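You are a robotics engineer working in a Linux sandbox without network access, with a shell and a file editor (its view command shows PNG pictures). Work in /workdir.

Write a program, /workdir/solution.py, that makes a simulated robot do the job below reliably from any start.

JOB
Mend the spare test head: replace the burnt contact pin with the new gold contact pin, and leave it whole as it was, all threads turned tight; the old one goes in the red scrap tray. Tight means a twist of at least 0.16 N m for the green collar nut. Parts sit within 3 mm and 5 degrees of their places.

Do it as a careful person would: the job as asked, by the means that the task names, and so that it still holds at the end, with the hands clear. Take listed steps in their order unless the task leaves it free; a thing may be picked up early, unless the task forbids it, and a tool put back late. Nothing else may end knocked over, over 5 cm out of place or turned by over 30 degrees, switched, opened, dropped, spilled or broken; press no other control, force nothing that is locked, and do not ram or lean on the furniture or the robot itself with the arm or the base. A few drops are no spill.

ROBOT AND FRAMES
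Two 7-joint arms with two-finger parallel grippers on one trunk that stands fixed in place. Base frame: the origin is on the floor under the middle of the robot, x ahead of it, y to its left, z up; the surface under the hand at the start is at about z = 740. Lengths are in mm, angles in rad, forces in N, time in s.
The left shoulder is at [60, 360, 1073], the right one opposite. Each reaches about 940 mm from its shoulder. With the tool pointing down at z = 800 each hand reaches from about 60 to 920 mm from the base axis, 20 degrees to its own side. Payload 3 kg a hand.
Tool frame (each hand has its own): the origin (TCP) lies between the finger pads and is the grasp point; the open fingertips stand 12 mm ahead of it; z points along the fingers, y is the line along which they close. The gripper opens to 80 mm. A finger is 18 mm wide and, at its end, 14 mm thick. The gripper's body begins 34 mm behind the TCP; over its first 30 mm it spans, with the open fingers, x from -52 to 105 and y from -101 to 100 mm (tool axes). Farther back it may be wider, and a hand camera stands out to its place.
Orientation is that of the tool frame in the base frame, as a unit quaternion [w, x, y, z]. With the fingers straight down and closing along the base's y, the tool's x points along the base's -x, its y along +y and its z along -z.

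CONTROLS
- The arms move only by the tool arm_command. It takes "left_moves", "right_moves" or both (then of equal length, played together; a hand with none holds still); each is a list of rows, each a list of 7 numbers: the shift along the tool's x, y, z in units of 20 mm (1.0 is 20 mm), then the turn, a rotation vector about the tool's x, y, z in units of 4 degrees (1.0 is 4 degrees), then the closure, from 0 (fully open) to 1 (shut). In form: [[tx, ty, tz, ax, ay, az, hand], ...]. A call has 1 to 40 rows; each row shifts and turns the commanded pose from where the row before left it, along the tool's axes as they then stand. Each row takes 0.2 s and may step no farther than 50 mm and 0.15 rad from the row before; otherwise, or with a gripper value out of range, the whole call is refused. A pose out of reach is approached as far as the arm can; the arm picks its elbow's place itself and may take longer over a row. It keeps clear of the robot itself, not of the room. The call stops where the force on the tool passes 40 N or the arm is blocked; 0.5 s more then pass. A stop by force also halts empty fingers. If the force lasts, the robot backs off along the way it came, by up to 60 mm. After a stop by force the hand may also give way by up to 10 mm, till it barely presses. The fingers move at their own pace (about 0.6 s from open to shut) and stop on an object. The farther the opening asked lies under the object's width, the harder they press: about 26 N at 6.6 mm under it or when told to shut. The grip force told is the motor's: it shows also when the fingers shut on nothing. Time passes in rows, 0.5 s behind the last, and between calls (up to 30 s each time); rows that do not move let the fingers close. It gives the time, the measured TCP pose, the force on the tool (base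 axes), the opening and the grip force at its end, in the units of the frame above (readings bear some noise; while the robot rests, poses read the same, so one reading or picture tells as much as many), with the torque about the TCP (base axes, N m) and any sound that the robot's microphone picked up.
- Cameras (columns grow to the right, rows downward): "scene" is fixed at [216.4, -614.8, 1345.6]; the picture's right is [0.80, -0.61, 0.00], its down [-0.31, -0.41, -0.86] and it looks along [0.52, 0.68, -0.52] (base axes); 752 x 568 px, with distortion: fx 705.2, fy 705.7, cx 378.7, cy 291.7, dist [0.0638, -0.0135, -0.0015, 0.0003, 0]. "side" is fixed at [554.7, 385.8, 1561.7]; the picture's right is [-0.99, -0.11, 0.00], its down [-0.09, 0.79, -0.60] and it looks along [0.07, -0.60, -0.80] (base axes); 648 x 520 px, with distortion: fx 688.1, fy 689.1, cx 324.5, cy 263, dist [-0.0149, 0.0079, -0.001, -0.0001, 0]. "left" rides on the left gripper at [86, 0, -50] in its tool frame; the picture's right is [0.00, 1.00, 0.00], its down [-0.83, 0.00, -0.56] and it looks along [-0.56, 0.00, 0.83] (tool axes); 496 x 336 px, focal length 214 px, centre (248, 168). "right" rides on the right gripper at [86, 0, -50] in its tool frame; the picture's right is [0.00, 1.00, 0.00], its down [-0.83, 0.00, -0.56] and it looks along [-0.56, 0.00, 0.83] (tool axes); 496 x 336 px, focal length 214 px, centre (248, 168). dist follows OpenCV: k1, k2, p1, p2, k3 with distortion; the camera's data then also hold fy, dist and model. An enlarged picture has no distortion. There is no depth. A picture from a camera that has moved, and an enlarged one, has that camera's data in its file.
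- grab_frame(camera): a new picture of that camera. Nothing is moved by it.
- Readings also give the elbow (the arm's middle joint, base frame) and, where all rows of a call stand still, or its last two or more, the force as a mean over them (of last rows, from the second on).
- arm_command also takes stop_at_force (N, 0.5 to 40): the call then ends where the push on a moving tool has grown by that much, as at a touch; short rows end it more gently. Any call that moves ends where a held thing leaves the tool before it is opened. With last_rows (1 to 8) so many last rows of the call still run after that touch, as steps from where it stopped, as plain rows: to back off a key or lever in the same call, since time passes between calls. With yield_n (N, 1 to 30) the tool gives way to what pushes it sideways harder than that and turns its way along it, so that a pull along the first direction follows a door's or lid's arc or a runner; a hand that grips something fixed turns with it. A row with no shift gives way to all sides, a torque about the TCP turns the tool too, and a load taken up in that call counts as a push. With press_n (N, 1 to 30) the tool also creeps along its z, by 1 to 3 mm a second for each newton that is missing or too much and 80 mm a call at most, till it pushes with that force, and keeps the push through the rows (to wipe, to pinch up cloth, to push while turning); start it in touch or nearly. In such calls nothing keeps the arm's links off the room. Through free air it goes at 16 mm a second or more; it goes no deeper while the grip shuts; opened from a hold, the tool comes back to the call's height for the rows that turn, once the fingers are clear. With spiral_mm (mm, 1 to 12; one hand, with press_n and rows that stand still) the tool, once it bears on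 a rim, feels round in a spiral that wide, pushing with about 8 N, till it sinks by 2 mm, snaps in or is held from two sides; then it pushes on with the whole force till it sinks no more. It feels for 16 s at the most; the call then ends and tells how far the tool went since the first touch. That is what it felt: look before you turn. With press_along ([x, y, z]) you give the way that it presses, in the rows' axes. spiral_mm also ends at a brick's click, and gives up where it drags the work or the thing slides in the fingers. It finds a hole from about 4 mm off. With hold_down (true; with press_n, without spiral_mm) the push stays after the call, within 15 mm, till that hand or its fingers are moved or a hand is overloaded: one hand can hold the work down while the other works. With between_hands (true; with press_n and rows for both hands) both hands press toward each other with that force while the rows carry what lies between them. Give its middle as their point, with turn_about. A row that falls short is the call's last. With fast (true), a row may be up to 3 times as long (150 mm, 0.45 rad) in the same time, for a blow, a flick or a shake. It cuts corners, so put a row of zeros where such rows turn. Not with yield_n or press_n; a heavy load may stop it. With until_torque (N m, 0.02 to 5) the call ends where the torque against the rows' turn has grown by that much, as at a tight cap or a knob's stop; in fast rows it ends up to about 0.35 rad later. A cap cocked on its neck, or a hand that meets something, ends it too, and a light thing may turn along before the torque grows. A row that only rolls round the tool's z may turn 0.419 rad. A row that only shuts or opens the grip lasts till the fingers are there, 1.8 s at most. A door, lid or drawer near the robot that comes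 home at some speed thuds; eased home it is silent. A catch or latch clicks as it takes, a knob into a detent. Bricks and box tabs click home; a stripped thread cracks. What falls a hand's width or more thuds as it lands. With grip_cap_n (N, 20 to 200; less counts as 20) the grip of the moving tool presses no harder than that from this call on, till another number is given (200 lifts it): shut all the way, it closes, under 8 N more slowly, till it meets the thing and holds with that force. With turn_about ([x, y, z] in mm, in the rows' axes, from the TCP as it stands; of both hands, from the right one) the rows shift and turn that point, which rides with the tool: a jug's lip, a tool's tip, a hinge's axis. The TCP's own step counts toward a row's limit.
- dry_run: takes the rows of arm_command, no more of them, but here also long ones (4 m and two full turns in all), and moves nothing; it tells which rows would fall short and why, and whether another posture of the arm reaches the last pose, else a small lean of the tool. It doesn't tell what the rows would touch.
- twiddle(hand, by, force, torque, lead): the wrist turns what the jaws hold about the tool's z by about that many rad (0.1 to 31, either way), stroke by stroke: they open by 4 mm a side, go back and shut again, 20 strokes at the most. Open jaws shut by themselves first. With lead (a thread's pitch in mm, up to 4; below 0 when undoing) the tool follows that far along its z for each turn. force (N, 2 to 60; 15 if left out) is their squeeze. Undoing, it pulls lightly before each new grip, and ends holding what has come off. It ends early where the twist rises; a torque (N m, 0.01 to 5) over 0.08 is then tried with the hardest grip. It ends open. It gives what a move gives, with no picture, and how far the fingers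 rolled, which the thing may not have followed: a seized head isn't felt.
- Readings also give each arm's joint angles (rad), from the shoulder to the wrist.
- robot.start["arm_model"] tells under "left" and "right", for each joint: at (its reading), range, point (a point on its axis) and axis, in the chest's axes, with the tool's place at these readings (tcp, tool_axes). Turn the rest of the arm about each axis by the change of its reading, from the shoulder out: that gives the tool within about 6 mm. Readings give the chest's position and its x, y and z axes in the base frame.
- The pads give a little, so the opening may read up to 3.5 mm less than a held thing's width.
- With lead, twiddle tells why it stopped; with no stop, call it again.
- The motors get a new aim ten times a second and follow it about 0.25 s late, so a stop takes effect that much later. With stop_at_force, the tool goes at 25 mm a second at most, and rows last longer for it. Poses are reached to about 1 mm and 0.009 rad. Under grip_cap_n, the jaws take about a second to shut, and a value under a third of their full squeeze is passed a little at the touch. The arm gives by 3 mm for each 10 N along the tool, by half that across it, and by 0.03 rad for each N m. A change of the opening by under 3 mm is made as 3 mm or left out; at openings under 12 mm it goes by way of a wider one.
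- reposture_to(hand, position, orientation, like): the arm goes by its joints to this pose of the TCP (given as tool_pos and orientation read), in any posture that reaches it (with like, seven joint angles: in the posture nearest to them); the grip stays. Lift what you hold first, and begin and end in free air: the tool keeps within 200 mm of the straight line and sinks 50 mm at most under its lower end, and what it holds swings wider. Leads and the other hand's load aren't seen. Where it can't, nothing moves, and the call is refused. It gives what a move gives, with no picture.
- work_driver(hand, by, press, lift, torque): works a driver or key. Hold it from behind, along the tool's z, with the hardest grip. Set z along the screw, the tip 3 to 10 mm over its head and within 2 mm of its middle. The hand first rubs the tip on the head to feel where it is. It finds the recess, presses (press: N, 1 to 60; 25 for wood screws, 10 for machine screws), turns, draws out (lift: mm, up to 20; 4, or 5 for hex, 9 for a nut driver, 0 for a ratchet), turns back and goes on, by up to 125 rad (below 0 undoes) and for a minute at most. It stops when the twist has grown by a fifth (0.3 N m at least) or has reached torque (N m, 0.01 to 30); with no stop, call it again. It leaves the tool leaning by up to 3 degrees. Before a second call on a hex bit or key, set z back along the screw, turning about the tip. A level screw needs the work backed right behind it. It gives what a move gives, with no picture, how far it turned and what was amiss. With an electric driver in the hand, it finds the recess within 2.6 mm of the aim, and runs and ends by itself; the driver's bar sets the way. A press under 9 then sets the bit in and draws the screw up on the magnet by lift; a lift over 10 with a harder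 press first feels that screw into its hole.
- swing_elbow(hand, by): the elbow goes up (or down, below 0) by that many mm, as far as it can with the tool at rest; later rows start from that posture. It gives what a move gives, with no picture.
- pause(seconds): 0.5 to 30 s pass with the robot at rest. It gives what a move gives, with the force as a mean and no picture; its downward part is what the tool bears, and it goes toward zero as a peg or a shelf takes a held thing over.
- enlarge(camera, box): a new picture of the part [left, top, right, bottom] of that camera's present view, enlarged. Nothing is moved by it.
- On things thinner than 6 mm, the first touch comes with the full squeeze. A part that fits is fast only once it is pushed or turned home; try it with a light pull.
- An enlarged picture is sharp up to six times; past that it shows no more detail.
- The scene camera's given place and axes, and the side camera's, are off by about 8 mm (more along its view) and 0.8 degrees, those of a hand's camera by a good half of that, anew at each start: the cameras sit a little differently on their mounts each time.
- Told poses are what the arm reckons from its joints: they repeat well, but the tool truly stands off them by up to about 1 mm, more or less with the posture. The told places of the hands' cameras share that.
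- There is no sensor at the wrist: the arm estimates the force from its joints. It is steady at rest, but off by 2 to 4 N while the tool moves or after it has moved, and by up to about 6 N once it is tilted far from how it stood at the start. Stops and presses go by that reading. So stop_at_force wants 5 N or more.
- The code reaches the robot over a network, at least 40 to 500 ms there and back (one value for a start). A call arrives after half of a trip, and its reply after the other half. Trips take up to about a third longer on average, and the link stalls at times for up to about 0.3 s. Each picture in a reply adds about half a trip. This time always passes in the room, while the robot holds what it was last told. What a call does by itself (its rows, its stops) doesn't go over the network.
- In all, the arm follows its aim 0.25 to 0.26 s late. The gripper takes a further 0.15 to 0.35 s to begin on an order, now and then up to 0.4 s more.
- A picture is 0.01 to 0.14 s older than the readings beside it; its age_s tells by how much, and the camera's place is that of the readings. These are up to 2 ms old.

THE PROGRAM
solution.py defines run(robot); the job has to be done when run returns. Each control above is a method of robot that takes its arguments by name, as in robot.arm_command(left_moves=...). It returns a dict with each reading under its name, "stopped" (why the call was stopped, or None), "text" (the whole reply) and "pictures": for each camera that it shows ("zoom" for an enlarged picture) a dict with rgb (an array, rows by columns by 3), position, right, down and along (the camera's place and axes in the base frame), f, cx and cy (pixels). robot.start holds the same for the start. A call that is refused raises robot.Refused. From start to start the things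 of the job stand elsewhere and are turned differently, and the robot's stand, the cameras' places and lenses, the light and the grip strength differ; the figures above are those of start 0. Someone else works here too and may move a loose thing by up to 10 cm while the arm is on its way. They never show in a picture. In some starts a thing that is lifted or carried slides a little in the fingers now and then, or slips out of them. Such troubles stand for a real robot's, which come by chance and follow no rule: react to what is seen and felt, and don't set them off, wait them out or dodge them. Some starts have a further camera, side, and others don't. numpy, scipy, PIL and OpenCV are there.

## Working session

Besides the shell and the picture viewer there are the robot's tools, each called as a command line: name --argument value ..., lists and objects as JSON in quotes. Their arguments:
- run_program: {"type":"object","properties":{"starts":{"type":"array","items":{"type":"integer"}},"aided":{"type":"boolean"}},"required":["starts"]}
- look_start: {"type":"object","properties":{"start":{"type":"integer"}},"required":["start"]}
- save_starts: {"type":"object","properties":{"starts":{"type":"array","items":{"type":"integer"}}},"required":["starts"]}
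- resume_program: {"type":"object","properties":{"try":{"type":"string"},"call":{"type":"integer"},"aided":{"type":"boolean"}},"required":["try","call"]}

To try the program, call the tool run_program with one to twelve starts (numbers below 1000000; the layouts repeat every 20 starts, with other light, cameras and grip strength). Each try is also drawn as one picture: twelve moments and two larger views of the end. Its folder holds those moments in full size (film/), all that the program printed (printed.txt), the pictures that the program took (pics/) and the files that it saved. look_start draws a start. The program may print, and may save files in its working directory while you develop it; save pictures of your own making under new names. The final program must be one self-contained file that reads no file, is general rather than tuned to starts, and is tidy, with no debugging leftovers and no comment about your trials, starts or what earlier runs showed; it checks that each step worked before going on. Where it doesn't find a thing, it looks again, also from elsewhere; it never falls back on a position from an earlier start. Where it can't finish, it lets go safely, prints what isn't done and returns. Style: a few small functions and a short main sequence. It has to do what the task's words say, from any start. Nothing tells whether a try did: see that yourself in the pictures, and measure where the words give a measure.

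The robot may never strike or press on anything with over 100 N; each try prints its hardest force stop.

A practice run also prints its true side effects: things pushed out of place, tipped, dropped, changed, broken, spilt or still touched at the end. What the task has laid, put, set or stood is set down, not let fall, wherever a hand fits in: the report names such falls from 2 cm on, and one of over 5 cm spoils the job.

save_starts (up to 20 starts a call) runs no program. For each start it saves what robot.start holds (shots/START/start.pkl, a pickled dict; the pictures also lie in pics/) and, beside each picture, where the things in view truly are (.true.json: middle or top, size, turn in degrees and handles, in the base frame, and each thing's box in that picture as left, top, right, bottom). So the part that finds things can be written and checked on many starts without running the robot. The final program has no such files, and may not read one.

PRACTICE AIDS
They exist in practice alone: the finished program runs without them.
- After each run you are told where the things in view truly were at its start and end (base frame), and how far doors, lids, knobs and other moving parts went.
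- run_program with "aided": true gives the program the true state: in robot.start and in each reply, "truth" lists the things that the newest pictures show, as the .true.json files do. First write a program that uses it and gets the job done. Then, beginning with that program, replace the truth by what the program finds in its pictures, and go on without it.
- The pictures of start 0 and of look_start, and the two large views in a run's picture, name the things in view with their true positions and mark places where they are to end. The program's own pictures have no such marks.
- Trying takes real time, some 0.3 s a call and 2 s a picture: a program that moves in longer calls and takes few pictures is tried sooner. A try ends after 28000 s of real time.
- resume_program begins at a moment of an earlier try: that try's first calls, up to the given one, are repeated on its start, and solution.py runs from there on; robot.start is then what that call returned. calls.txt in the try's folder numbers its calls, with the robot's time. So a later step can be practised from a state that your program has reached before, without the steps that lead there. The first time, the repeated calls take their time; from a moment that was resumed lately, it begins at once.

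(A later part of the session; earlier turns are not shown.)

run_program --starts '[20,21,22,23,24,25,26,27,28,29]' --aided true

```text
start 20: the program ran to its end; ended at 657 s after 264 calls; force stops 0; side effects: none; picture: runs/025_start20/film.png
truly, at the start (base frame, mm): gold contact pin middle [613.0, 59.0, 775.0], turned -109.0 degrees; steel nose sleeve middle [700.0, -10.0, 817.0], turned -90.0 degrees; green collar nut middle [700.0, -10.0, 803.0], turned -90.0 degrees; burnt contact pin middle [700.0, -10.0, 817.0], turned -90.0 degrees; red scrap tray top [710.0, -230.0, 744.0], turned -90.0 degrees; red scrap tray middle [710.0, -230.0, 752.0], turned -90.0 degrees; spare pin block middle [620.0, 80.0, 750.0], turned -109.0 degrees
truly, at the end (base frame, mm): gold contact pin middle [700.0, -10.0, 817.0], turned 94.0 degrees; white pin insulator middle [700.0, -10.0, 815.0], turned -91.0 degrees; steel nose sleeve middle [700.0, -10.0, 817.0], turned -91.0 degrees; green collar nut middle [700.0, -10.0, 803.0], turned 118.0 degrees; burnt contact pin middle [710.0, -222.0, 750.0], turned -91.0 degrees; red scrap tray top [710.0, -230.0, 744.0], turned -90.0 degrees
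 0 spot [700.4 -10.8 802. ] n 1 lee 0 dry 11
 415.3 #59 confirm insulator: True [0.84] mid [531.8  16.3 752.5] tilt 0.0 | err [-0.2 -0.7 -0.5] true tilt 0
 425.8 #59 pick insulator: w 18.5 hold [0.5 0.6 0.2]
 432.9 #60 inspect insulator: [0.53] hold [ 0.1 -0.7  0.6] axis [ -0.1   0.2 -57.3] mid [700.8 -12.3 872.2] tilt 0.1 | err [ 0.8 -0.3  0.2] true tilt 0
 450.3 #60 lower insulator: [699.8 -10.6 818. ] tool [-0.1  0.3]
 451.4 #61 confirm insulator: True [0.74] mid [700.  -10.7 814.5] tilt 0.0 | err [ 1.  -0.7 -0.5] true tilt 0
 454.3 #63 confirm nose sleeve: True [0.69] mid [ 608.3 -111.7  754.5] tilt 0.0 | err [ 0.3 -0.7 -0.5] true tilt 0
 454.3 #64 plan nose sleeve: right grasp [ 608.3 -111.7  757.5] [0. 0.] touch 0 spot [700.4 -10.8 802. ] n 1 lee 0 dry 13
 458.9 #65 confirm nose sleeve: True [0.69] mid [ 608.4 -111.2  754.5] tilt 0.0 | err [ 0.4 -0.2 -0.5] true tilt 0
 469.3 #65 pick nose sleeve: w 24.8 hold [-0.  -0.5 -0. ]
 475.8 #66 inspect nose sleeve: [0.63] hold [-0.3 -0.9  0.4] axis [ -0.   -0.2 -57.3] mid [699.9 -11.2 873.6] tilt 0.2 | err [ 0.9 -0.2 -0.4] true tilt 0
 492.8 #66 lower nose sleeve: [700.6 -10.4 819.5] tool [-0.1 -0.2]
 494.5 #67 confirm nose sleeve: True [0.59] mid [700.3 -10.7 816.5] tilt 0.0 | err [ 0.3 -0.7 -0.5] true tilt 0
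 497.1 #69 confirm collar nut: True [0.82] mid [596.9 -31.  748.5] tilt 0.0 | err [-0.1 -1.  -0.5] true tilt 0
 497.1 #70 plan collar nut: right grasp [596.9 -31.  755.5] [0. 0.] touch 0 spot [700.4 -10.8 799. ] n 1 lee 0 dry 15
 501.5 #71 confirm collar nut: True [0.81] mid [596.7 -30.6 748.5] tilt 0.0 | err [-0.3 -0.6 -0.5] true tilt 0
 512.5 #71 pick collar nut: w 39.2 hold [0.3 0.1 0.4]
 518.1 #72 inspect collar nut: [0.78] hold [ 0.3 -0.9  0.8] axis [ -0.2  -0.1 -57.3] mid [699.9 -11.3 867.8] tilt 0.3 | err [-0.1 -1.3 -0.2] true tilt 0
 535.1 #72 lower collar nut: [700.1 -11.  814.5] tool [-0.1  0.3]
 536.3 #73 confirm collar nut: True [0.55] mid [700.1 -10.9 807.5] tilt 0.0 | err [ 0.1 -0.9  0.5] true tilt 0
 539.7 #75 confirm collar nut: True [0.56] mid [700.1 -10.6 807.5] tilt 0.0 | err [ 0.1 -0.6  0.5] true tilt 0
      twiddle 25 t 619.9 [700.7, -9.6, 813.3] w 60.5 rolled  17.279 strokes: 7
      twiddle 25 t 646.7 [700.7, -10.0, 813.8] w 60.5 rolled  1.518 strokes: 3 stopped: the twist at the wrist rose to the torque asked for
 652.8 #76 confirm collar nut: True [0.55] mid [700.4 -11.  802.5] tilt 0.0 | err [ 0.4 -1.  -0.5] true tilt 0
 652.8 #76 tighten collar nut: 
The test head is mended.

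start 21: the program ran to its end; ended at 620 s after 269 calls; force stops 0; side effects: none; picture: runs/025_start21/film.png
truly, at the start (base frame, mm): gold contact pin middle [687.0, 71.0, 775.0], turned -98.0 degrees; steel nose sleeve middle [650.0, -60.0, 817.0], turned -90.0 degrees; green collar nut middle [650.0, -60.0, 803.0], turned -90.0 degrees; burnt contact pin middle [650.0, -60.0, 817.0], turned -90.0 degrees; red scrap tray top [660.0, -280.0, 744.0], turned -90.0 degrees; spare pin block middle [690.0, 93.0, 750.0], turned -98.0 degrees; red scrap tray middle [660.0, -280.0, 752.0], turned -90.0 degrees
truly, at the end (base frame, mm): gold contact pin middle [650.0, -60.0, 817.0], turned -98.0 degrees; white pin insulator middle [650.0, -60.0, 815.0], turned -91.0 degrees; steel nose sleeve middle [650.0, -60.0, 817.0], turned -91.0 degrees; green collar nut middle [650.0, -60.0, 803.0], turned 89.0 degrees; burnt contact pin middle [662.0, -274.0, 750.0], turned -90.0 degrees; red scrap tray top [660.0, -280.0, 744.0], turned -90.0 degrees
ot [650.3 -58.8 802. ] n 1 lee 0 dry 11
 391.1 #59 confirm insulator: True [0.86] mid [542.4   5.3 752.5] tilt 0.0 | err [ 0.4  1.3 -0.5] true tilt 0
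 400.6 #59 pick insulator: w 18.7 hold [-0.1 -0.3  0. ]
 406.3 #60 inspect insulator: [0.57] hold [-0.7  1.  -0. ] axis [  0.4  -0.1 -57.3] mid [650.1 -57.7 872.9] tilt 0.7 | err [ 1.1  1.3 -0.1] true tilt 1
 422.7 #60 lower insulator: [650.3 -59.  818. ] tool [-0.3 -0.5]
 430.1 #61 confirm insulator: True [0.68] mid [650.1 -59.7 814.5] tilt 0.0 | err [ 0.1  0.3 -0.5] true tilt 0
 432.1 #63 confirm nose sleeve: True [0.67] mid [ 560.9 -159.5  754.5] tilt 0.0 | err [-0.1  0.5 -0.5] true tilt 0
 432.1 #64 plan nose sleeve: right grasp [ 560.9 -159.5  757.5] [0. 0.] touch 0 spot [650.2 -60.1 802. ] n 1 lee 0 dry 13
 435.6 #65 confirm nose sleeve: True [0.66] mid [ 560.9 -159.5  754.5] tilt 0.0 | err [-0.1  0.5 -0.5] true tilt 0
 445.2 #65 pick nose sleeve: w 25.0 hold [-0.3 -0.5  0.3]
 451.1 #66 inspect nose sleeve: [0.63] hold [-0.5  0.4  0.4] axis [ -0.3  -0.  -57.3] mid [650.8 -59.  873.3] tilt 0.3 | err [ 0.8  0.  -0.7] true tilt 0
 466.9 #66 lower nose sleeve: [650.5 -60.1 819.5] tool [-0.3  0.6]
 467.9 #67 confirm nose sleeve: True [0.58] mid [650.5 -59.8 816.5] tilt 0.0 | err [ 0.5  0.2 -0.5] true tilt 0
 469.7 #69 confirm collar nut: True [0.82] mid [544.6 -76.3 748.5] tilt 0.0 | err [-0.4 -0.3 -0.5] true tilt 0
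 469.7 #70 plan collar nut: right grasp [544.6 -76.3 755.5] [0. 0.] touch 0 spot [650.2 -60.1 799. ] n 1 lee 0 dry 15
 473.1 #71 confirm collar nut: True [0.79] mid [544.6 -76.2 748.5] tilt 0.0 | err [-0.4 -0.2 -0.5] true tilt 0
 483.3 #71 pick collar nut: w 39.5 hold [-0.2  0.6  0. ]
 488.6 #72 inspect collar nut: [0.73] hold [-0.6  0.7 -0. ] axis [ -0.6  -0.  -57.3] mid [650.2 -60.6 866.8] tilt 0.9 | err [ 0.2  0.4 -0.2] true tilt 0
 504.5 #72 lower collar nut: [650.  -60.  814.5] tool [0.  0.6]
 505.5 #73 confirm collar nut: True [0.55] mid [650.  -60.2 807.5] tilt 0.0 | err [-0.  -0.2  0.5] true tilt 0
 508.1 #75 confirm collar nut: True [0.54] mid [649.8 -60.2 807.5] tilt 0.0 | err [-0.2 -0.2  0.5] true tilt 0
      twiddle 25 t 585.6 [650.0, -60.8, 815.2] w 60.5 rolled  17.453 strokes: 7
      twiddle 25 t 611.2 [649.6, -61.0, 815.3] w 60.3 rolled  1.518 strokes: 3 stopped: the twist at the wrist rose to the torque asked for
 616.6 #76 confirm collar nut: True [0.57] mid [650.1 -60.2 802.5] tilt 0.0 | err [ 0.1 -0.2 -0.5] true tilt 0
 616.6 #76 tighten collar nut: 
The test head is mended.

start 22: the program ran to its end; ended at 636 s after 277 calls; force stops 0; side effects: none; picture: runs/025_start22/film.png
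truly, at the start (base frame, mm): gold contact pin middle [661.0, 107.0, 775.0], turned -129.0 degrees; steel nose sleeve middle [600.0, -10.0, 817.0], turned -90.0 degrees; green collar nut middle [600.0, -10.0, 803.0], turned -90.0 degrees; burnt contact pin middle [600.0, -10.0, 817.0], turned -90.0 degrees; red scrap tray top [610.0, -230.0, 744.0], turned -90.0 degrees; spare pin block middle [675.0, 124.0, 750.0], turned -129.0 degrees; leaflet middle [831.0, -282.0, 873.0], turned -93.0 degrees; red scrap tray middle [610.0, -230.0, 752.0], turned -90.0 degrees
truly, at the end (base frame, mm): gold contact pin middle [600.0, -10.0, 817.0], turned -129.0 degrees; white pin insulator middle [600.0, -10.0, 815.0], turned -90.0 degrees; steel nose sleeve middle [600.0, -10.0, 817.0], turned -90.0 degrees; green collar nut middle [600.0, -10.0, 803.0], turned 91.0 degrees; burnt contact pin middle [614.0, -226.0, 750.0], turned -90.0 degrees; red scrap tray top [610.0, -230.0, 744.0], turned -90.0 degrees
 touch 0 spot [601. -10. 802.] n 1 lee 0 dry 11
 406.0 #62 confirm insulator: True [0.89] mid [495.5  56.4 752.5] tilt 0.0 | err [ 0.5  0.4 -0.5] true tilt 0
 414.9 #62 pick insulator: w 18.5 hold [0.2 0.1 0.4]
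 420.7 #63 inspect insulator: [0.57] hold [-0.5  0.   1. ] axis [  0.2  -0.1 -57.3] mid [601.2  -9.8 872. ] tilt 0.5 | err [1.2 0.2 0. ] true tilt 0
 436.0 #63 lower insulator: [601.4 -10.1 818. ] tool [ 0.1 -0.2]
 444.2 #64 confirm insulator: True [0.74] mid [601.4 -10.3 814.5] tilt 0.0 | err [ 1.4 -0.3 -0.5] true tilt 0
 446.0 #66 confirm nose sleeve: True [0.7] mid [ 503.8 -104.6  754.5] tilt 0.0 | err [ 0.8 -0.6 -0.5] true tilt 0
 446.0 #67 plan nose sleeve: right grasp [ 503.8 -104.6  757.5] [0. 0.] touch 0 spot [600.7 -10.3 802. ] n 1 lee 0 dry 13
 449.4 #68 confirm nose sleeve: True [0.68] mid [ 504.2 -104.5  754.5] tilt 0.0 | err [ 1.2 -0.5 -0.5] true tilt 0
 458.6 #68 pick nose sleeve: w 24.7 hold [-0.4  0.4  0.1]
 464.6 #69 inspect nose sleeve: [0.64] hold [-0.3 -0.4 -0.3] axis [ -0.3  -0.1 -57.3] mid [600.6 -10.9 874.8] tilt 0.3 | err [ 0.6  0.1 -0.2] true tilt 0
 480.1 #69 lower nose sleeve: [600.5 -10.1 819.5] tool [-0.3  0.8]
 481.1 #70 confirm nose sleeve: True [0.63] mid [600.5  -9.9 816.5] tilt 0.0 | err [ 0.5  0.1 -0.5] true tilt 0
 482.7 #72 confirm collar nut: True [0.79] mid [495.6 -23.6 748.5] tilt 0.0 | err [ 0.6 -0.6 -0.5] true tilt 0
 482.7 #73 plan collar nut: right grasp [495.6 -23.6 755.5] [0. 0.] touch 0 spot [600.7 -10.3 799. ] n 1 lee 0 dry 15
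 485.9 #74 confirm collar nut: True [0.79] mid [495.9 -23.4 748.5] tilt 0.0 | err [ 0.9 -0.4 -0.5] true tilt 0
 495.6 #74 pick collar nut: w 39.4 hold [-0.   0.1 -0.2]
 500.9 #75 inspect collar nut: [0.72] hold [-0.  -0.1 -0.1] axis [ -0.5  -0.2 -57.3] mid [600.  -10.7 868.6] tilt 0.6 | err [ 1.   0.3 -0.4] true tilt 0
 516.1 #75 lower collar nut: [600.7 -10.1 814.5] tool [0.  0.7]
 517.6 #76 confirm collar nut: True [0.59] mid [600.9 -10.5 807.5] tilt 0.0 | err [ 0.9 -0.5  0.5] true tilt 0
 520.0 #78 confirm collar nut: True [0.59] mid [600.7 -10.3 807.5] tilt 0.0 | err [ 0.7 -0.3  0.5] true tilt 0
      twiddle 25 t 599.0 [600.0, -9.9, 815.4] w 60.5 rolled  17.453 strokes: 7
      twiddle 25 t 627.4 [600.2, -10.5, 816.5] w 60.5 rolled  2.251 strokes: 3 stopped: the twist at the wrist rose to the torque asked for
 632.5 #79 confirm collar nut: True [0.58] mid [601.  -10.3 802.5] tilt 0.0 | err [ 1.  -0.3 -0.5] true tilt 0
 632.5 #79 tighten collar nut: 
The test head is mended.

start 23: the program ran to its end; ended at 741 s after 294 calls; force stops 0; side effects: none; picture: runs/025_start23/film.png
truly, at the start (base frame, mm): gold contact pin middle [516.0, 255.0, 775.0], turned -83.0 degrees; steel nose sleeve middle [550.0, 40.0, 817.0], turned -90.0 degrees; green collar nut middle [550.0, 40.0, 803.0], turned -90.0 degrees; burnt contact pin middle [550.0, 40.0, 817.0], turned -90.0 degrees; red scrap tray top [560.0, -180.0, 744.0], turned -90.0 degrees; leaflet middle [773.0, -111.0, 873.0], turned -85.0 degrees; spare pin block middle [513.0, 277.0, 750.0], turned -83.0 degrees; red scrap tray middle [560.0, -180.0, 752.0], turned -90.0 degrees
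truly, at the end (base frame, mm): gold contact pin middle [550.0, 40.0, 817.0], turned -82.0 degrees; white pin insulator middle [550.0, 40.0, 815.0], turned -91.0 degrees; steel nose sleeve middle [550.0, 40.0, 817.0], turned -90.0 degrees; green collar nut middle [550.0, 40.0, 803.0], turned 61.0 degrees; burnt contact pin middle [566.0, -181.0, 750.0], turned -90.0 degrees; red scrap tray top [560.0, -180.0, 744.0], turned -90.0 degrees; spare pin block middle [513.0, 277.0, 750.0], turned -83.0 degrees
ck nose sleeve: w 24.8 hold [ 0.  -0.   0.1]
 499.9 #66 inspect nose sleeve: [0.59] hold [-0.3  0.2  0.5] axis [  0.   -0.1 -57.3] mid [550.7  38.4 874.4] tilt 0.3 | err [ 0.7 -0.6 -0.6] true tilt 0
 517.5 #66 lower nose sleeve: [551.1  39.5 819.5] tool [-0.3 -0.1]
 525.1 #67 confirm nose sleeve: True [0.58] mid [550.9  39.3 816.5] tilt 0.0 | err [ 0.9 -0.7 -0.5] true tilt 0
 527.7 #69 confirm collar nut: True [0.86] mid [443.7  15.9 748.5] tilt 0.0 | err [ 0.7 -0.1 -0.5] true tilt 0
 527.7 #70 plan collar nut: right grasp [443.7  15.9 755.5] [0. 0.] touch 0 spot [550.9  39.7 799. ] n 1 lee 0 dry 15
 532.4 #71 confirm collar nut: True [0.83] mid [443.7  15.7 748.5] tilt 0.0 | err [ 0.7 -0.3 -0.5] true tilt 0
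 543.7 #71 pick collar nut: w 39.4 hold [ 0.3 -0.5 -0.1]
      stop 546.2 from [444.   16.2 755.4] of 23 [472.1, 21.8, 799.0] F [-0.2, 0.3, -0.3] w 3.7 stopped in row 8 (right hand): the held thing left the tool; the commanded pose is now the 
Trying again: the collar nut slipped out of the fingers.
 559.7 #74 changes collar nut: [-91. -24.]*2 [-83. -48.]*26 [-107.   -4.]*24 [-111.  -40.]*24 [-31. 216.] [-67. -16.]*27
 570.4 #77 scan collar nut: [460.  16. 750.] cpu 9 -> 0.89 mid [458.9  15.3 748.8] tilt 0.0 | err [ 0.9 -0.7 -0.2] true tilt 0 0.60/180 0.34/25 0.34/144
 570.4 #77 seek collar nut: mid [458.9  15.3 748.8] tilt 0.0 | err [ 0.9 -0.7 -0.2] true tilt 0
 581.2 #78 plan collar nut: right grasp [458.9  15.3 755.8] [0. 0.] touch 0 spot [550.9  39.7 799. ] n 1 lee 0 dry 17
 585.3 #79 confirm collar nut: True [0.82] mid [459.   15.1 748.8] tilt 0.0 | err [ 1.  -0.9 -0.2] true tilt 0
 596.2 #79 pick collar nut: w 39.1 hold [-0.   0.2 -0.2]
 601.7 #80 inspect collar nut: [0.79] hold [-0.2 -0.7  0.2] axis [ -0.6  -0.  -57.3] mid [551.1  38.3 867.7] tilt 0.3 | err [ 1.1 -0.7 -0.3] true tilt 0
 619.0 #80 lower collar nut: [550.6  39.2 814.5] tool [0.  0.8]
 620.7 #81 confirm collar nut: True [0.54] mid [550.7  39.7 807.5] tilt 0.0 | err [ 0.7 -0.3  0.5] true tilt 0
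 624.5 #83 confirm collar nut: True [0.54] mid [550.9  39.5 807.5] tilt 0.0 | err [ 0.9 -0.5  0.5] true tilt 0
      twiddle 25 t 704.2 [550.0, 39.6, 813.3] w 60.5 rolled  17.279 strokes: 7
      twiddle 25 t 730.4 [550.3, 40.4, 812.8] w 59.8 rolled  1.501 strokes: 3 stopped: the twist at the wrist rose to the torque asked for
 736.5 #84 confirm collar nut: True [0.54] mid [551.   39.7 802.5] tilt 0.0 | err [ 1.  -0.3 -0.5] true tilt 0
 736.5 #84 tighten collar nut: 
The test head is mended.

start 24: the program ran to its end; ended at 634 s after 270 calls; force stops 0; side effects: none; picture: runs/025_start24/film.png
truly, at the start (base frame, mm): gold contact pin middle [630.0, 319.0, 775.0], turned -109.0 degrees; steel nose sleeve middle [600.0, 90.0, 817.0], turned -90.0 degrees; green collar nut middle [600.0, 90.0, 803.0], turned -90.0 degrees; burnt contact pin middle [600.0, 90.0, 817.0], turned -90.0 degrees; red scrap tray top [610.0, -130.0, 744.0], turned -90.0 degrees; leaflet middle [799.0, -150.0, 873.0], turned -85.0 degrees; spare pin block middle [638.0, 339.0, 750.0], turned -109.0 degrees; red scrap tray middle [610.0, -130.0, 752.0], turned -90.0 degrees
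truly, at the end (base frame, mm): gold contact pin middle [600.0, 90.0, 817.0], turned -109.0 degrees; white pin insulator middle [599.0, 90.0, 815.0], turned -93.0 degrees; steel nose sleeve middle [600.0, 90.0, 817.0], turned -89.0 degrees; green collar nut middle [600.0, 90.0, 803.0], turned 91.0 degrees; burnt contact pin middle [611.0, -130.0, 750.0], turned -90.0 degrees; red scrap tray top [610.0, -130.0, 744.0], turned -90.0 degrees; spare pin block middle [637.0, 340.0, 750.0], turned -110.0 degrees
 ] [-0.  0.] touch 0 spot [601.2  90.5 802. ] n 1 lee 0 dry 11
 400.5 #59 confirm insulator: True [0.86] mid [496.3 156.2 752.5] tilt 0.0 | err [ 1.3  0.2 -0.5] true tilt 0
 410.4 #59 pick insulator: w 18.5 hold [-0.2 -1.2 -0.1]
 416.1 #60 inspect insulator: [0.61] hold [0.5 0.5 0.2] axis [  0.    0.  -57.3] mid [600.   92.3 872.1] tilt 0.4 | err [ 2.   0.3 -0.9] true tilt 0
 431.8 #60 lower insulator: [601.5  90.7 818. ] tool [0.1 0.2]
 439.1 #61 confirm insulator: True [0.71] mid [601.5  90.8 814.5] tilt 0.0 | err [ 1.5  0.8 -0.5] true tilt 0
 441.2 #63 confirm nose sleeve: True [0.74] mid [507.6  -7.5 754.5] tilt 0.0 | err [ 0.6  0.5 -0.5] true tilt 0
 441.2 #64 plan nose sleeve: right grasp [507.6  -7.5 757.5] [0. 0.] touch 0 spot [601.1  90.3 802. ] n 1 lee 0 dry 13
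 444.8 #65 confirm nose sleeve: True [0.74] mid [507.7  -7.5 754.5] tilt 0.0 | err [ 0.7  0.5 -0.5] true tilt 0
 454.4 #65 pick nose sleeve: w 24.8 hold [-0.2 -0.2  0.5]
 460.5 #66 inspect nose sleeve: [0.68] hold [-0.9  0.6  0.8] axis [ -0.2  -0.1 -57.3] mid [600.4  91.3 874. ] tilt 0.3 | err [ 1.4  0.3 -0. ] true tilt 0
 475.9 #66 lower nose sleeve: [601.8  90.5 819.5] tool [-0.2  0.3]
 476.9 #67 confirm nose sleeve: True [0.61] mid [600.9  90.4 816.5] tilt 0.0 | err [ 0.9  0.4 -0.5] true tilt 0
 478.8 #69 confirm collar nut: True [0.82] mid [495.4  75.9 748.5] tilt 0.0 | err [ 0.4 -0.1 -0.5] true tilt 0
 478.8 #70 plan collar nut: right grasp [495.4  75.9 755.5] [0. 0.] touch 0 spot [601.1  90.3 799. ] n 1 lee 0 dry 15
 482.3 #71 confirm collar nut: True [0.8] mid [496.1  76.2 748.5] tilt 0.0 | err [ 1.1  0.2 -0.5] true tilt 0
 492.4 #71 pick collar nut: w 39.2 hold [-0.5 -0.7  0.8]
 497.8 #72 inspect collar nut: [0.84] hold [-0.3  0.4  0.8] axis [ -0.5   0.1 -57.3] mid [600.5  92.7 867.6] tilt 0.5 | err [ 1.5  0.7 -0.4] true tilt 0
 513.4 #72 lower collar nut: [601.   90.5 814.5] tool [0.2 0.3]
 514.9 #73 confirm collar nut: True [0.57] mid [600.9  90.4 807.5] tilt 0.0 | err [0.9 0.4 0.5] true tilt 0
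 517.6 #75 confirm collar nut: True [0.53] mid [601.4  90.4 807.5] tilt 0.0 | err [1.4 0.4 0.5] true tilt 0
      twiddle 25 t 596.6 [600.0, 90.0, 814.4] w 60.5 rolled  17.104 strokes: 6
      twiddle 25 t 624.3 [600.2, 89.9, 813.8] w 60.5 rolled  1.536 strokes: 3 stopped: the twist at the wrist rose to the torque asked for
 629.9 #76 confirm collar nut: True [0.53] mid [601.3  90.3 802.5] tilt 0.0 | err [ 1.3  0.3 -0.5] true tilt 0
 629.9 #76 tighten collar nut: 
The test head is mended.

start 25: the program ran to its end; ended at 788 s after 313 calls; force stops 0; side effects: none; picture: runs/025_start25/film.png
truly, at the start (base frame, mm): gold contact pin middle [578.0, 158.0, 775.0], turned -120.0 degrees; steel nose sleeve middle [600.0, 40.0, 817.0], turned -90.0 degrees; green collar nut middle [600.0, 40.0, 803.0], turned -90.0 degrees; burnt contact pin middle [600.0, 40.0, 817.0], turned -90.0 degrees; red scrap tray top [610.0, -180.0, 744.0], turned -90.0 degrees; spare pin block middle [590.0, 177.0, 750.0], turned -120.0 degrees; red scrap tray middle [610.0, -180.0, 752.0], turned -90.0 degrees
truly, at the end (base frame, mm): gold contact pin middle [600.0, 40.0, 817.0], turned -120.0 degrees; white pin insulator middle [600.0, 40.0, 815.0], turned -119.0 degrees; steel nose sleeve middle [600.0, 40.0, 817.0], turned -90.0 degrees; green collar nut middle [600.0, 40.0, 803.0], turned 88.0 degrees; burnt contact pin middle [612.0, -178.0, 750.0], turned -90.0 degrees; red scrap tray top [610.0, -180.0, 744.0], turned -90.0 degrees
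 [30.  0.] touch 2 spot [599.  39. 802.] n 1 lee 0 dry 12
 540.5 #79 confirm insulator: True [0.85] mid [495.  185.7 753.7] tilt 0.0 | err [-2.  -1.3  0.7] true tilt 0
 550.9 #79 pick insulator: w 18.5 hold [0.3 0.2 0. ]
 558.2 #80 inspect insulator: [0.52] hold [-1.5 -1.   1.4] axis [  0.2   0.5 -57.3] mid [599.7  38.2 871.8] tilt 0.6 | err [-0.3 -0.8 -0.2] true tilt 1
 576.1 #80 lower insulator: [599.2  38.9 818. ] tool [ 0.1 -0.2]
 583.7 #81 confirm insulator: True [0.71] mid [598.9  39.2 814.5] tilt 0.0 | err [-1.1  0.2 -0.5] true tilt 0
 586.5 #83 confirm nose sleeve: True [0.67] mid [507.9 -60.4 754.5] tilt 0.0 | err [-1.1 -0.4 -0.5] true tilt 0
 586.5 #84 plan nose sleeve: right grasp [507.9 -60.4 757.5] [0. 0.] touch 0 spot [599.1  39.8 802. ] n 1 lee 0 dry 14
 591.1 #85 confirm nose sleeve: True [0.66] mid [508.  -60.1 754.5] tilt 0.0 | err [-1.  -0.1 -0.5] true tilt 0
 601.7 #85 pick nose sleeve: w 24.8 hold [ 0.4 -0.3  0.7]
 608.0 #86 inspect nose sleeve: [0.64] hold [ 0.1 -0.5  1. ] axis [ -0.2   0.  -57.3] mid [599.6  38.8 873.5] tilt 0.2 | err [-0.4 -0.2 -0.5] true tilt 0
 625.8 #86 lower nose sleeve: [599.   39.5 819.5] tool [0.  0.1]
 627.0 #87 confirm nose sleeve: True [0.62] mid [598.7  39.4 816.5] tilt 0.0 | err [-1.3 -0.6 -0.5] true tilt 0
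 629.7 #89 confirm collar nut: True [0.81] mid [495.6  24.  748.5] tilt 0.0 | err [-1.4  0.  -0.5] true tilt 0
 629.7 #90 plan collar nut: right grasp [495.6  24.  755.5] [0. 0.] touch 0 spot [599.1  39.8 799. ] n 1 lee 0 dry 16
 634.3 #91 confirm collar nut: True [0.8] mid [495.6  24.  748.5] tilt 0.0 | err [-1.4  0.  -0.5] true tilt 0
 645.4 #91 pick collar nut: w 39.2 hold [ 0.5 -0.6 -0.7]
 651.0 #92 inspect collar nut: [0.8] hold [ 0.3 -0.3 -0.7] axis [ -0.6   0.2 -57.3] mid [599.2  39.3 867. ] tilt 0.6 | err [-0.8  0.3  0. ] true tilt 0
 668.3 #92 lower collar nut: [598.7  39.9 814.5] tool [0.  0.1]
 669.5 #93 confirm collar nut: True [0.57] mid [598.8  39.8 807.5] tilt 0.0 | err [-1.2 -0.2  0.5] true tilt 0
 673.0 #95 confirm collar nut: True [0.53] mid [599.   39.9 807.5] tilt 0.0 | err [-1.  -0.1  0.5] true tilt 0
      twiddle 25 t 752.5 [599.7, 40.1, 814.5] w 60.3 rolled  17.279 strokes: 7
      twiddle 25 t 777.5 [599.8, 40.4, 814.3] w 60.7 rolled  1.518 strokes: 3 stopped: the twist at the wrist rose to the torque asked for
 783.6 #96 confirm collar nut: True [0.56] mid [599.1  39.8 802.5] tilt 0.0 | err [-0.9 -0.2 -0.5] true tilt 0
 783.6 #96 tighten collar nut: 
The test head is mended.

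start 26: the program ran to its end; ended at 681 s after 268 calls; force stops 0; side effects: none; picture: runs/025_start26/film.png
truly, at the start (base frame, mm): gold contact pin middle [769.0, 120.0, 775.0], turned -72.0 degrees; steel nose sleeve middle [750.0, -60.0, 817.0], turned -90.0 degrees; green collar nut middle [750.0, -60.0, 803.0], turned -90.0 degrees; burnt contact pin middle [750.0, -60.0, 817.0], turned -90.0 degrees; red scrap tray top [760.0, -280.0, 744.0], turned -90.0 degrees; spare pin block middle [763.0, 141.0, 750.0], turned -72.0 degrees; red scrap tray middle [760.0, -280.0, 752.0], turned -90.0 degrees
truly, at the end (base frame, mm): gold contact pin middle [750.0, -60.0, 817.0], turned -78.0 degrees; white pin insulator middle [750.0, -60.0, 815.0], turned -89.0 degrees; steel nose sleeve middle [750.0, -60.0, 817.0], turned -90.0 degrees; green collar nut middle [750.0, -60.0, 803.0], turned 78.0 degrees; burnt contact pin middle [759.0, -280.0, 750.0], turned -149.0 degrees; red scrap tray top [760.0, -280.0, 744.0], turned -90.0 degrees
ouch 0 spot [751.1 -58.5 802. ] n 1 lee 0 dry 11
 433.2 #59 confirm insulator: True [0.82] mid [641.9   5.4 752.5] tilt 0.0 | err [ 1.9  1.4 -0.5] true tilt 0
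 443.4 #59 pick insulator: w 18.7 hold [ 0.4 -0.1  0.6]
 449.5 #60 inspect insulator: [0.61] hold [-0.2  0.9  1. ] axis [-14.9   0.3 -55.3] mid [750.5 -57.4 872.1] tilt 0.4 | err [2.5 1.6 0.1] true tilt 0
 467.6 #60 lower insulator: [751.3 -58.8 818. ] tool [ 0.3 14.8]
 475.9 #61 confirm insulator: True [0.69] mid [749.8 -59.5 814.5] tilt 0.0 | err [ 0.8  0.5 -0.5] true tilt 0
 478.6 #63 confirm nose sleeve: True [0.68] mid [ 660.4 -159.8  754.5] tilt 0.0 | err [ 0.4  0.2 -0.5] true tilt 0
 478.6 #64 plan nose sleeve: right grasp [ 660.4 -159.8  757.5] [0. 0.] touch 0 spot [750.4 -59.7 802. ] n 1 lee 0 dry 13
 483.4 #65 confirm nose sleeve: True [0.62] mid [ 660.  -159.8  754.5] tilt 0.0 | err [ 0.   0.2 -0.5] true tilt 0
 493.8 #65 pick nose sleeve: w 24.8 hold [-0.1 -0.   0.6]
 500.1 #66 inspect nose sleeve: [0.59] hold [-0.4  0.7  0.8] axis [ -0.2  -0.1 -57.3] mid [750.1 -59.8 874.4] tilt 0.4 | err [ 1.1  0.2 -0.6] true tilt 0
 518.0 #66 lower nose sleeve: [750.9 -59.5 819.5] tool [-0.   0.1]
 519.6 #67 confirm nose sleeve: True [0.57] mid [750.8 -59.6 816.5] tilt 0.0 | err [ 0.8  0.4 -0.5] true tilt 0
 522.2 #69 confirm collar nut: True [0.85] mid [644.5 -75.9 748.5] tilt 0.0 | err [ 0.5  0.1 -0.5] true tilt 0
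 522.2 #70 plan collar nut: right grasp [644.5 -75.9 755.5] [0. 0.] touch 0 spot [750.4 -59.7 799. ] n 1 lee 0 dry 15
 526.7 #71 confirm collar nut: True [0.78] mid [644.3 -75.8 748.5] tilt 0.0 | err [ 0.3  0.2 -0.5] true tilt 0
 537.8 #71 pick collar nut: w 39.6 hold [-0.2 -0.1  0.7]
 543.5 #72 inspect collar nut: [0.74] hold [-0.2  0.4  1. ] axis [ -0.2  -0.  -57.3] mid [750.1 -59.5 867.5] tilt 0.4 | err [ 0.1  0.5 -0.5] true tilt 0
 560.8 #72 lower collar nut: [750.3 -59.9 814.5] tool [0.  0.5]
 562.5 #73 confirm collar nut: True [0.55] mid [750.1 -59.8 807.5] tilt 0.0 | err [0.1 0.2 0.5] true tilt 0
 566.1 #75 confirm collar nut: True [0.49] mid [750.2 -59.6 807.5] tilt 0.0 | err [0.2 0.4 0.5] true tilt 0
      twiddle 25 t 644.3 [750.1, -59.8, 813.7] w 59.4 rolled  17.279 strokes: 7
      twiddle 25 t 669.9 [749.7, -60.5, 813.2] w 58.3 rolled  1.518 strokes: 3 stopped: the twist at the wrist rose to the torque asked for
 676.2 #76 confirm collar nut: True [0.55] mid [750.5 -59.6 802.5] tilt 0.0 | err [ 0.5  0.4 -0.5] true tilt 0
 676.2 #76 tighten collar nut: 
The test head is mended.

start 27: the program ran to its end; ended at 683 s after 289 calls; force stops 0; side effects: none; picture: runs/025_start27/film.png
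truly, at the start (base frame, mm): gold contact pin middle [605.0, 168.0, 775.0], turned -102.0 degrees; steel nose sleeve middle [700.0, 40.0, 817.0], turned -90.0 degrees; green collar nut middle [700.0, 40.0, 803.0], turned -90.0 degrees; burnt contact pin middle [700.0, 40.0, 817.0], turned -90.0 degrees; red scrap tray top [710.0, -180.0, 744.0], turned -90.0 degrees; spare pin block middle [609.0, 189.0, 750.0], turned -102.0 degrees; red scrap tray middle [710.0, -180.0, 752.0], turned -90.0 degrees; leaflet middle [906.0, -143.0, 873.0], turned -81.0 degrees
truly, at the end (base frame, mm): gold contact pin middle [700.0, 40.0, 817.0], turned -108.0 degrees; white pin insulator middle [700.0, 40.0, 815.0], turned -90.0 degrees; steel nose sleeve middle [700.0, 39.0, 817.0], turned -124.0 degrees; green collar nut middle [700.0, 40.0, 803.0], turned 86.0 degrees; burnt contact pin middle [713.0, -179.0, 750.0], turned -90.0 degrees; red scrap tray top [710.0, -180.0, 744.0], turned -90.0 degrees
55.0, 755.0] -> [542.0, -43.0, 754.0] tilt 0
      ** truth steel nose sleeve [542.0, -43.0, 754.0] -> [533.0, -41.0, 755.0] tilt 0
 457.4 #65 confirm nose sleeve: False [0.0] mid [604.4 -55.9 754.5] tilt 0.0 | err [ 71.4 -14.9  -0.5] true tilt 0
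Trying again: the nose sleeve has moved.
 469.9 #68 changes nose sleeve: [-163.  -76.]*6 [-95. 132.] [ 33. -16.] [-171. -100.]*20 [29. 12.] [-103.  -16.]
 479.5 #71 scan nose sleeve: [536. -36. 750.] cpu 10 -> 0.71 mid [532.8 -41.6 753.9] tilt 0.0 | err [-0.2 -0.6 -1.1] true tilt 0 0.30/180 0.21/88 0.21/94
 479.5 #71 seek nose sleeve: mid [532.8 -41.6 753.9] tilt 0.0 | err [-0.2 -0.6 -1.1] true tilt 0
 490.7 #72 plan nose sleeve: right grasp [532.8 -41.6 756.9] [30.  0.] touch 0 spot [699.3  39.8 802. ] n 1 lee 0 dry 14
 494.8 #73 confirm nose sleeve: True [0.71] mid [533.3 -40.8 753.9] tilt 0.0 | err [ 0.3  0.2 -1.1] true tilt 0
 504.5 #73 pick nose sleeve: w 24.8 hold [-0.   0.6 -0.2]
 511.5 #74 inspect nose sleeve: [0.63] hold [ 0.2 -0.1 -0.7] axis [ -0.4  -0.3 -57.3] mid [698.5  38.9 874.5] tilt 0.7 | err [-0.5 -0.1 -0.5] true tilt 1
 527.3 #74 lower nose sleeve: [700.1  40.6 819.5] tool [-0.3  0.6]
 528.8 #75 confirm nose sleeve: True [0.56] mid [699.3  40.  816.5] tilt 0.0 | err [-0.7  0.  -0.5] true tilt 0
 530.8 #77 confirm collar nut: True [0.85] mid [596.   24.8 748.5] tilt 0.0 | err [-1.  -0.2 -0.5] true tilt 0
 530.8 #78 plan collar nut: right grasp [596.   24.8 755.5] [0. 0.] touch 0 spot [699.3  39.8 799. ] n 1 lee 0 dry 16
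 534.5 #79 confirm collar nut: True [0.82] mid [595.9  24.8 748.5] tilt 0.0 | err [-1.1 -0.2 -0.5] true tilt 0
 544.7 #79 pick collar nut: w 39.4 hold [-0.6  0.3 -0.7]
 549.9 #80 inspect collar nut: [0.82] hold [ 0.1  0.3 -0.3] axis [ -0.1   0.4 -57.3] mid [699.3  38.9 867.8] tilt 0.6 | err [-0.7 -0.1 -0.2] true tilt 0
 565.6 #80 lower collar nut: [699.6  40.1 814.5] tool [-0.1  0.6]
 567.1 #81 confirm collar nut: True [0.54] mid [699.3  39.8 807.5] tilt 0.0 | err [-0.7 -0.2  0.5] true tilt 0
 569.9 #83 confirm collar nut: True [0.55] mid [699.3  39.9 807.5] tilt 0.0 | err [-0.7 -0.1  0.5] true tilt 0
      twiddle 25 t 646.9 [699.8, 40.0, 814.8] w 60.4 rolled  17.104 strokes: 6
      twiddle 25 t 672.8 [699.9, 39.6, 814.6] w 60.4 rolled  1.518 strokes: 3 stopped: the twist at the wrist rose to the torque asked for
 678.5 #84 confirm collar nut: True [0.54] mid [699.5  39.9 802.5] tilt 0.0 | err [-0.5 -0.1 -0.5] true tilt 0
 678.5 #84 tighten collar nut: 
The test head is mended.

start 28: the program ran to its end; ended at 754 s after 283 calls; force stops 0; side effects: none; picture: runs/025_start28/film.png
truly, at the start (base frame, mm): gold contact pin middle [541.0, 311.0, 775.0], turned -114.0 degrees; steel nose sleeve middle [600.0, 90.0, 817.0], turned -90.0 degrees; green collar nut middle [600.0, 90.0, 803.0], turned -90.0 degrees; burnt contact pin middle [600.0, 90.0, 817.0], turned -90.0 degrees; red scrap tray top [610.0, -130.0, 744.0], turned -90.0 degrees; red scrap tray middle [610.0, -130.0, 752.0], turned -90.0 degrees; spare pin block middle [550.0, 331.0, 750.0], turned -114.0 degrees; leaflet middle [835.0, -86.0, 873.0], turned -74.0 degrees
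truly, at the end (base frame, mm): gold contact pin middle [600.0, 90.0, 817.0], turned 169.0 degrees; white pin insulator middle [600.0, 90.0, 815.0], turned -93.0 degrees; steel nose sleeve middle [600.0, 90.0, 817.0], turned -90.0 degrees; green collar nut middle [600.0, 90.0, 803.0], turned 89.0 degrees; burnt contact pin middle [614.0, -132.0, 750.0], turned -89.0 degrees; red scrap tray top [610.0, -130.0, 744.0], turned -90.0 degrees; spare pin block middle [550.0, 331.0, 750.0], turned -114.0 degrees
.] touch 0 spot [600.6  89.9 802. ] n 1 lee 0 dry 11
 487.0 #65 confirm insulator: True [0.85] mid [496.9 155.1 752.5] tilt 0.0 | err [ 0.9  0.1 -0.5] true tilt 0
 497.9 #65 pick insulator: w 18.5 hold [-0.6 -0.   0.4]
 504.2 #66 inspect insulator: [0.58] hold [-0.7  0.2  1.1] axis [ -0.1  -0.1 -57.3] mid [600.4  91.  872.6] tilt 0.4 | err [ 1.4 -0.  -0.4] true tilt 1
 522.7 #66 lower insulator: [601.1  90.2 818. ] tool [ 0.  -0.2]
 530.5 #67 confirm insulator: True [0.71] mid [600.2  90.4 814.5] tilt 0.0 | err [ 0.2  0.4 -0.5] true tilt 0
 533.7 #69 confirm nose sleeve: True [0.71] mid [508.6  -8.2 754.5] tilt 0.0 | err [ 0.6 -0.2 -0.5] true tilt 0
 533.7 #70 plan nose sleeve: right grasp [508.6  -8.2 757.5] [0. 0.] touch 0 spot [599.8  90.4 802. ] n 1 lee 0 dry 13
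 538.9 #71 confirm nose sleeve: True [0.66] mid [508.2  -7.9 754.5] tilt 0.0 | err [ 0.2  0.1 -0.5] true tilt 0
 550.1 #71 pick nose sleeve: w 24.6 hold [-0.2  0.1  0.3]
 556.8 #72 inspect nose sleeve: [0.68] hold [-0.5  0.4  0.5] axis [  0.1  -0.  -57.3] mid [599.2  90.3 874.7] tilt 0.2 | err [ 0.2  0.3 -0.3] true tilt 0
 575.2 #72 lower nose sleeve: [600.8  91.1 819.5] tool [ 0.2 -0.2]
 576.5 #73 confirm nose sleeve: True [0.57] mid [600.6  90.7 816.5] tilt 0.0 | err [ 0.6  0.7 -0.5] true tilt 0
 579.3 #75 confirm collar nut: True [0.83] mid [496.8  75.8 748.5] tilt 0.0 | err [ 0.8 -0.2 -0.5] true tilt 0
 579.3 #76 plan collar nut: right grasp [496.8  75.8 755.5] [0. 0.] touch 0 spot [599.8  90.4 799. ] n 1 lee 0 dry 15
 584.7 #77 confirm collar nut: True [0.81] mid [496.2  76.1 748.5] tilt 0.0 | err [ 0.2  0.1 -0.5] true tilt 0
 596.0 #77 pick collar nut: w 39.2 hold [-0.3 -0.2  0.2]
 601.9 #78 inspect collar nut: [0.79] hold [-0.2  0.6 -0. ] axis [ -0.5   0.3 -57.3] mid [600.1  91.3 868.3] tilt 0.2 | err [ 0.1  0.3 -0.7] true tilt 0
 620.2 #78 lower collar nut: [599.9  90.6 814.5] tool [0. 1.]
 622.1 #79 confirm collar nut: True [0.54] mid [599.7  90.3 807.5] tilt 0.0 | err [-0.3  0.3  0.5] true tilt 0
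 626.2 #81 confirm collar nut: True [0.54] mid [599.4  90.3 807.5] tilt 0.0 | err [-0.6  0.3  0.5] true tilt 0
      twiddle 25 t 706.8 [599.4, 90.0, 813.1] w 60.5 rolled  17.104 strokes: 6
      twiddle 25 t 742.0 [599.2, 90.3, 813.0] w 60.2 rolled  1.518 strokes: 4 stopped: the twist at the wrist rose to the torque asked for
 748.7 #82 confirm collar nut: True [0.55] mid [600.2  90.3 802.5] tilt 0.0 | err [ 0.2  0.3 -0.5] true tilt 0
 748.7 #82 tighten collar nut: 
The test head is mended.

start 29: the program ran to its end; ended at 669 s after 268 calls; force stops 0; side effects: none; picture: runs/025_start29/film.png
truly, at the start (base frame, mm): gold contact pin middle [806.0, 114.0, 775.0], turned -63.0 degrees; steel nose sleeve middle [650.0, -60.0, 817.0], turned -90.0 degrees; green collar nut middle [650.0, -60.0, 803.0], turned -90.0 degrees; burnt contact pin middle [650.0, -60.0, 817.0], turned -90.0 degrees; red scrap tray top [660.0, -280.0, 744.0], turned -90.0 degrees; red scrap tray middle [660.0, -280.0, 752.0], turned -90.0 degrees; spare pin block middle [796.0, 133.0, 750.0], turned -63.0 degrees
truly, at the end (base frame, mm): gold contact pin middle [650.0, -60.0, 817.0], turned 109.0 degrees; white pin insulator middle [650.0, -60.0, 815.0], turned -90.0 degrees; steel nose sleeve middle [650.0, -60.0, 817.0], turned -90.0 degrees; green collar nut middle [650.0, -60.0, 803.0], turned 89.0 degrees; burnt contact pin middle [664.0, -278.0, 750.0], turned -90.0 degrees; red scrap tray top [660.0, -280.0, 744.0], turned -90.0 degrees
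 spot [649.6 -59.  802. ] n 1 lee 0 dry 11
 427.3 #59 confirm insulator: True [0.88] mid [544.7   8.1 752.5] tilt 0.0 | err [-0.3  1.1 -0.5] true tilt 0
 437.4 #59 pick insulator: w 18.5 hold [0.1 0.1 0.3]
 443.5 #60 inspect insulator: [0.57] hold [-0.1  0.6  1.1] axis [ -0.1  -0.3 -57.3] mid [649.3 -57.9 871.8] tilt 0.3 | err [ 0.3  1.1 -1.2] true tilt 0
 460.3 #60 lower insulator: [649.6 -59.5 818. ] tool [-0.1  0. ]
 468.0 #61 confirm insulator: True [0.72] mid [649.1 -58.4 814.5] tilt 0.0 | err [-0.9  1.6 -0.5] true tilt 0
 470.5 #63 confirm nose sleeve: True [0.74] mid [ 552.2 -152.   754.5] tilt 0.0 | err [-0.8  1.  -0.5] true tilt 0
 470.5 #64 plan nose sleeve: right grasp [ 552.2 -152.   757.5] [0. 0.] touch 0 spot [649.3 -58.5 802. ] n 1 lee 0 dry 13
 474.7 #65 confirm nose sleeve: True [0.65] mid [ 552.  -151.9  754.5] tilt 0.0 | err [-1.   1.1 -0.5] true tilt 0
 484.9 #65 pick nose sleeve: w 24.8 hold [ 0.1 -0.2 -0.5]
 491.2 #66 inspect nose sleeve: [0.61] hold [ 0.1  1.1 -0.1] axis [ -0.   -0.4 -57.3] mid [649.8 -58.2 874.6] tilt 0.9 | err [-1.2  1.8 -0.4] true tilt 1
 508.1 #66 lower nose sleeve: [649.9 -58.  819.5] tool [-0.2  0.2]
 509.2 #67 confirm nose sleeve: True [0.57] mid [650.3 -58.1 816.5] tilt 0.0 | err [-0.7  1.9 -0.5] true tilt 0
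 511.5 #69 confirm collar nut: True [0.81] mid [545.2 -71.1 748.5] tilt 0.0 | err [-0.8  0.9 -0.5] true tilt 0
 511.5 #70 plan collar nut: right grasp [545.2 -71.1 755.5] [0. 0.] touch 0 spot [649.3 -58.5 799. ] n 1 lee 0 dry 15
 515.7 #71 confirm collar nut: True [0.78] mid [544.9 -71.1 748.5] tilt 0.0 | err [-1.1  0.9 -0.5] true tilt 0
 526.5 #71 pick collar nut: w 39.3 hold [-0.4  0.2 -0.6]
 532.0 #72 inspect collar nut: [0.81] hold [-0.2  1.2 -0.4] axis [ -0.1   0.  -57.3] mid [649.1 -58.  867.9] tilt 0.1 | err [-0.9  1.  -0.1] true tilt 0
 548.9 #72 lower collar nut: [649.2 -58.3 814.5] tool [0.3 0. ]
 550.5 #73 confirm collar nut: True [0.57] mid [649.2 -58.7 807.5] tilt 0.0 | err [-0.8  1.3  0.5] true tilt 0
 553.8 #75 confirm collar nut: True [0.56] mid [649.  -58.5 807.5] tilt 0.0 | err [-1.   1.5  0.5] true tilt 0
      twiddle 25 t 633.8 [649.8, -59.3, 812.6] w 60.5 rolled  17.453 strokes: 7
      twiddle 25 t 659.7 [649.4, -59.8, 812.9] w 60.3 rolled  1.501 strokes: 3 stopped: the twist at the wrist rose to the torque asked for
 665.5 #76 confirm collar nut: True [0.57] mid [649.2 -58.6 802.5] tilt 0.0 | err [-0.8  1.4 -0.5] true tilt 0
 665.5 #76 tighten collar nut: 
The test head is mended.
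```

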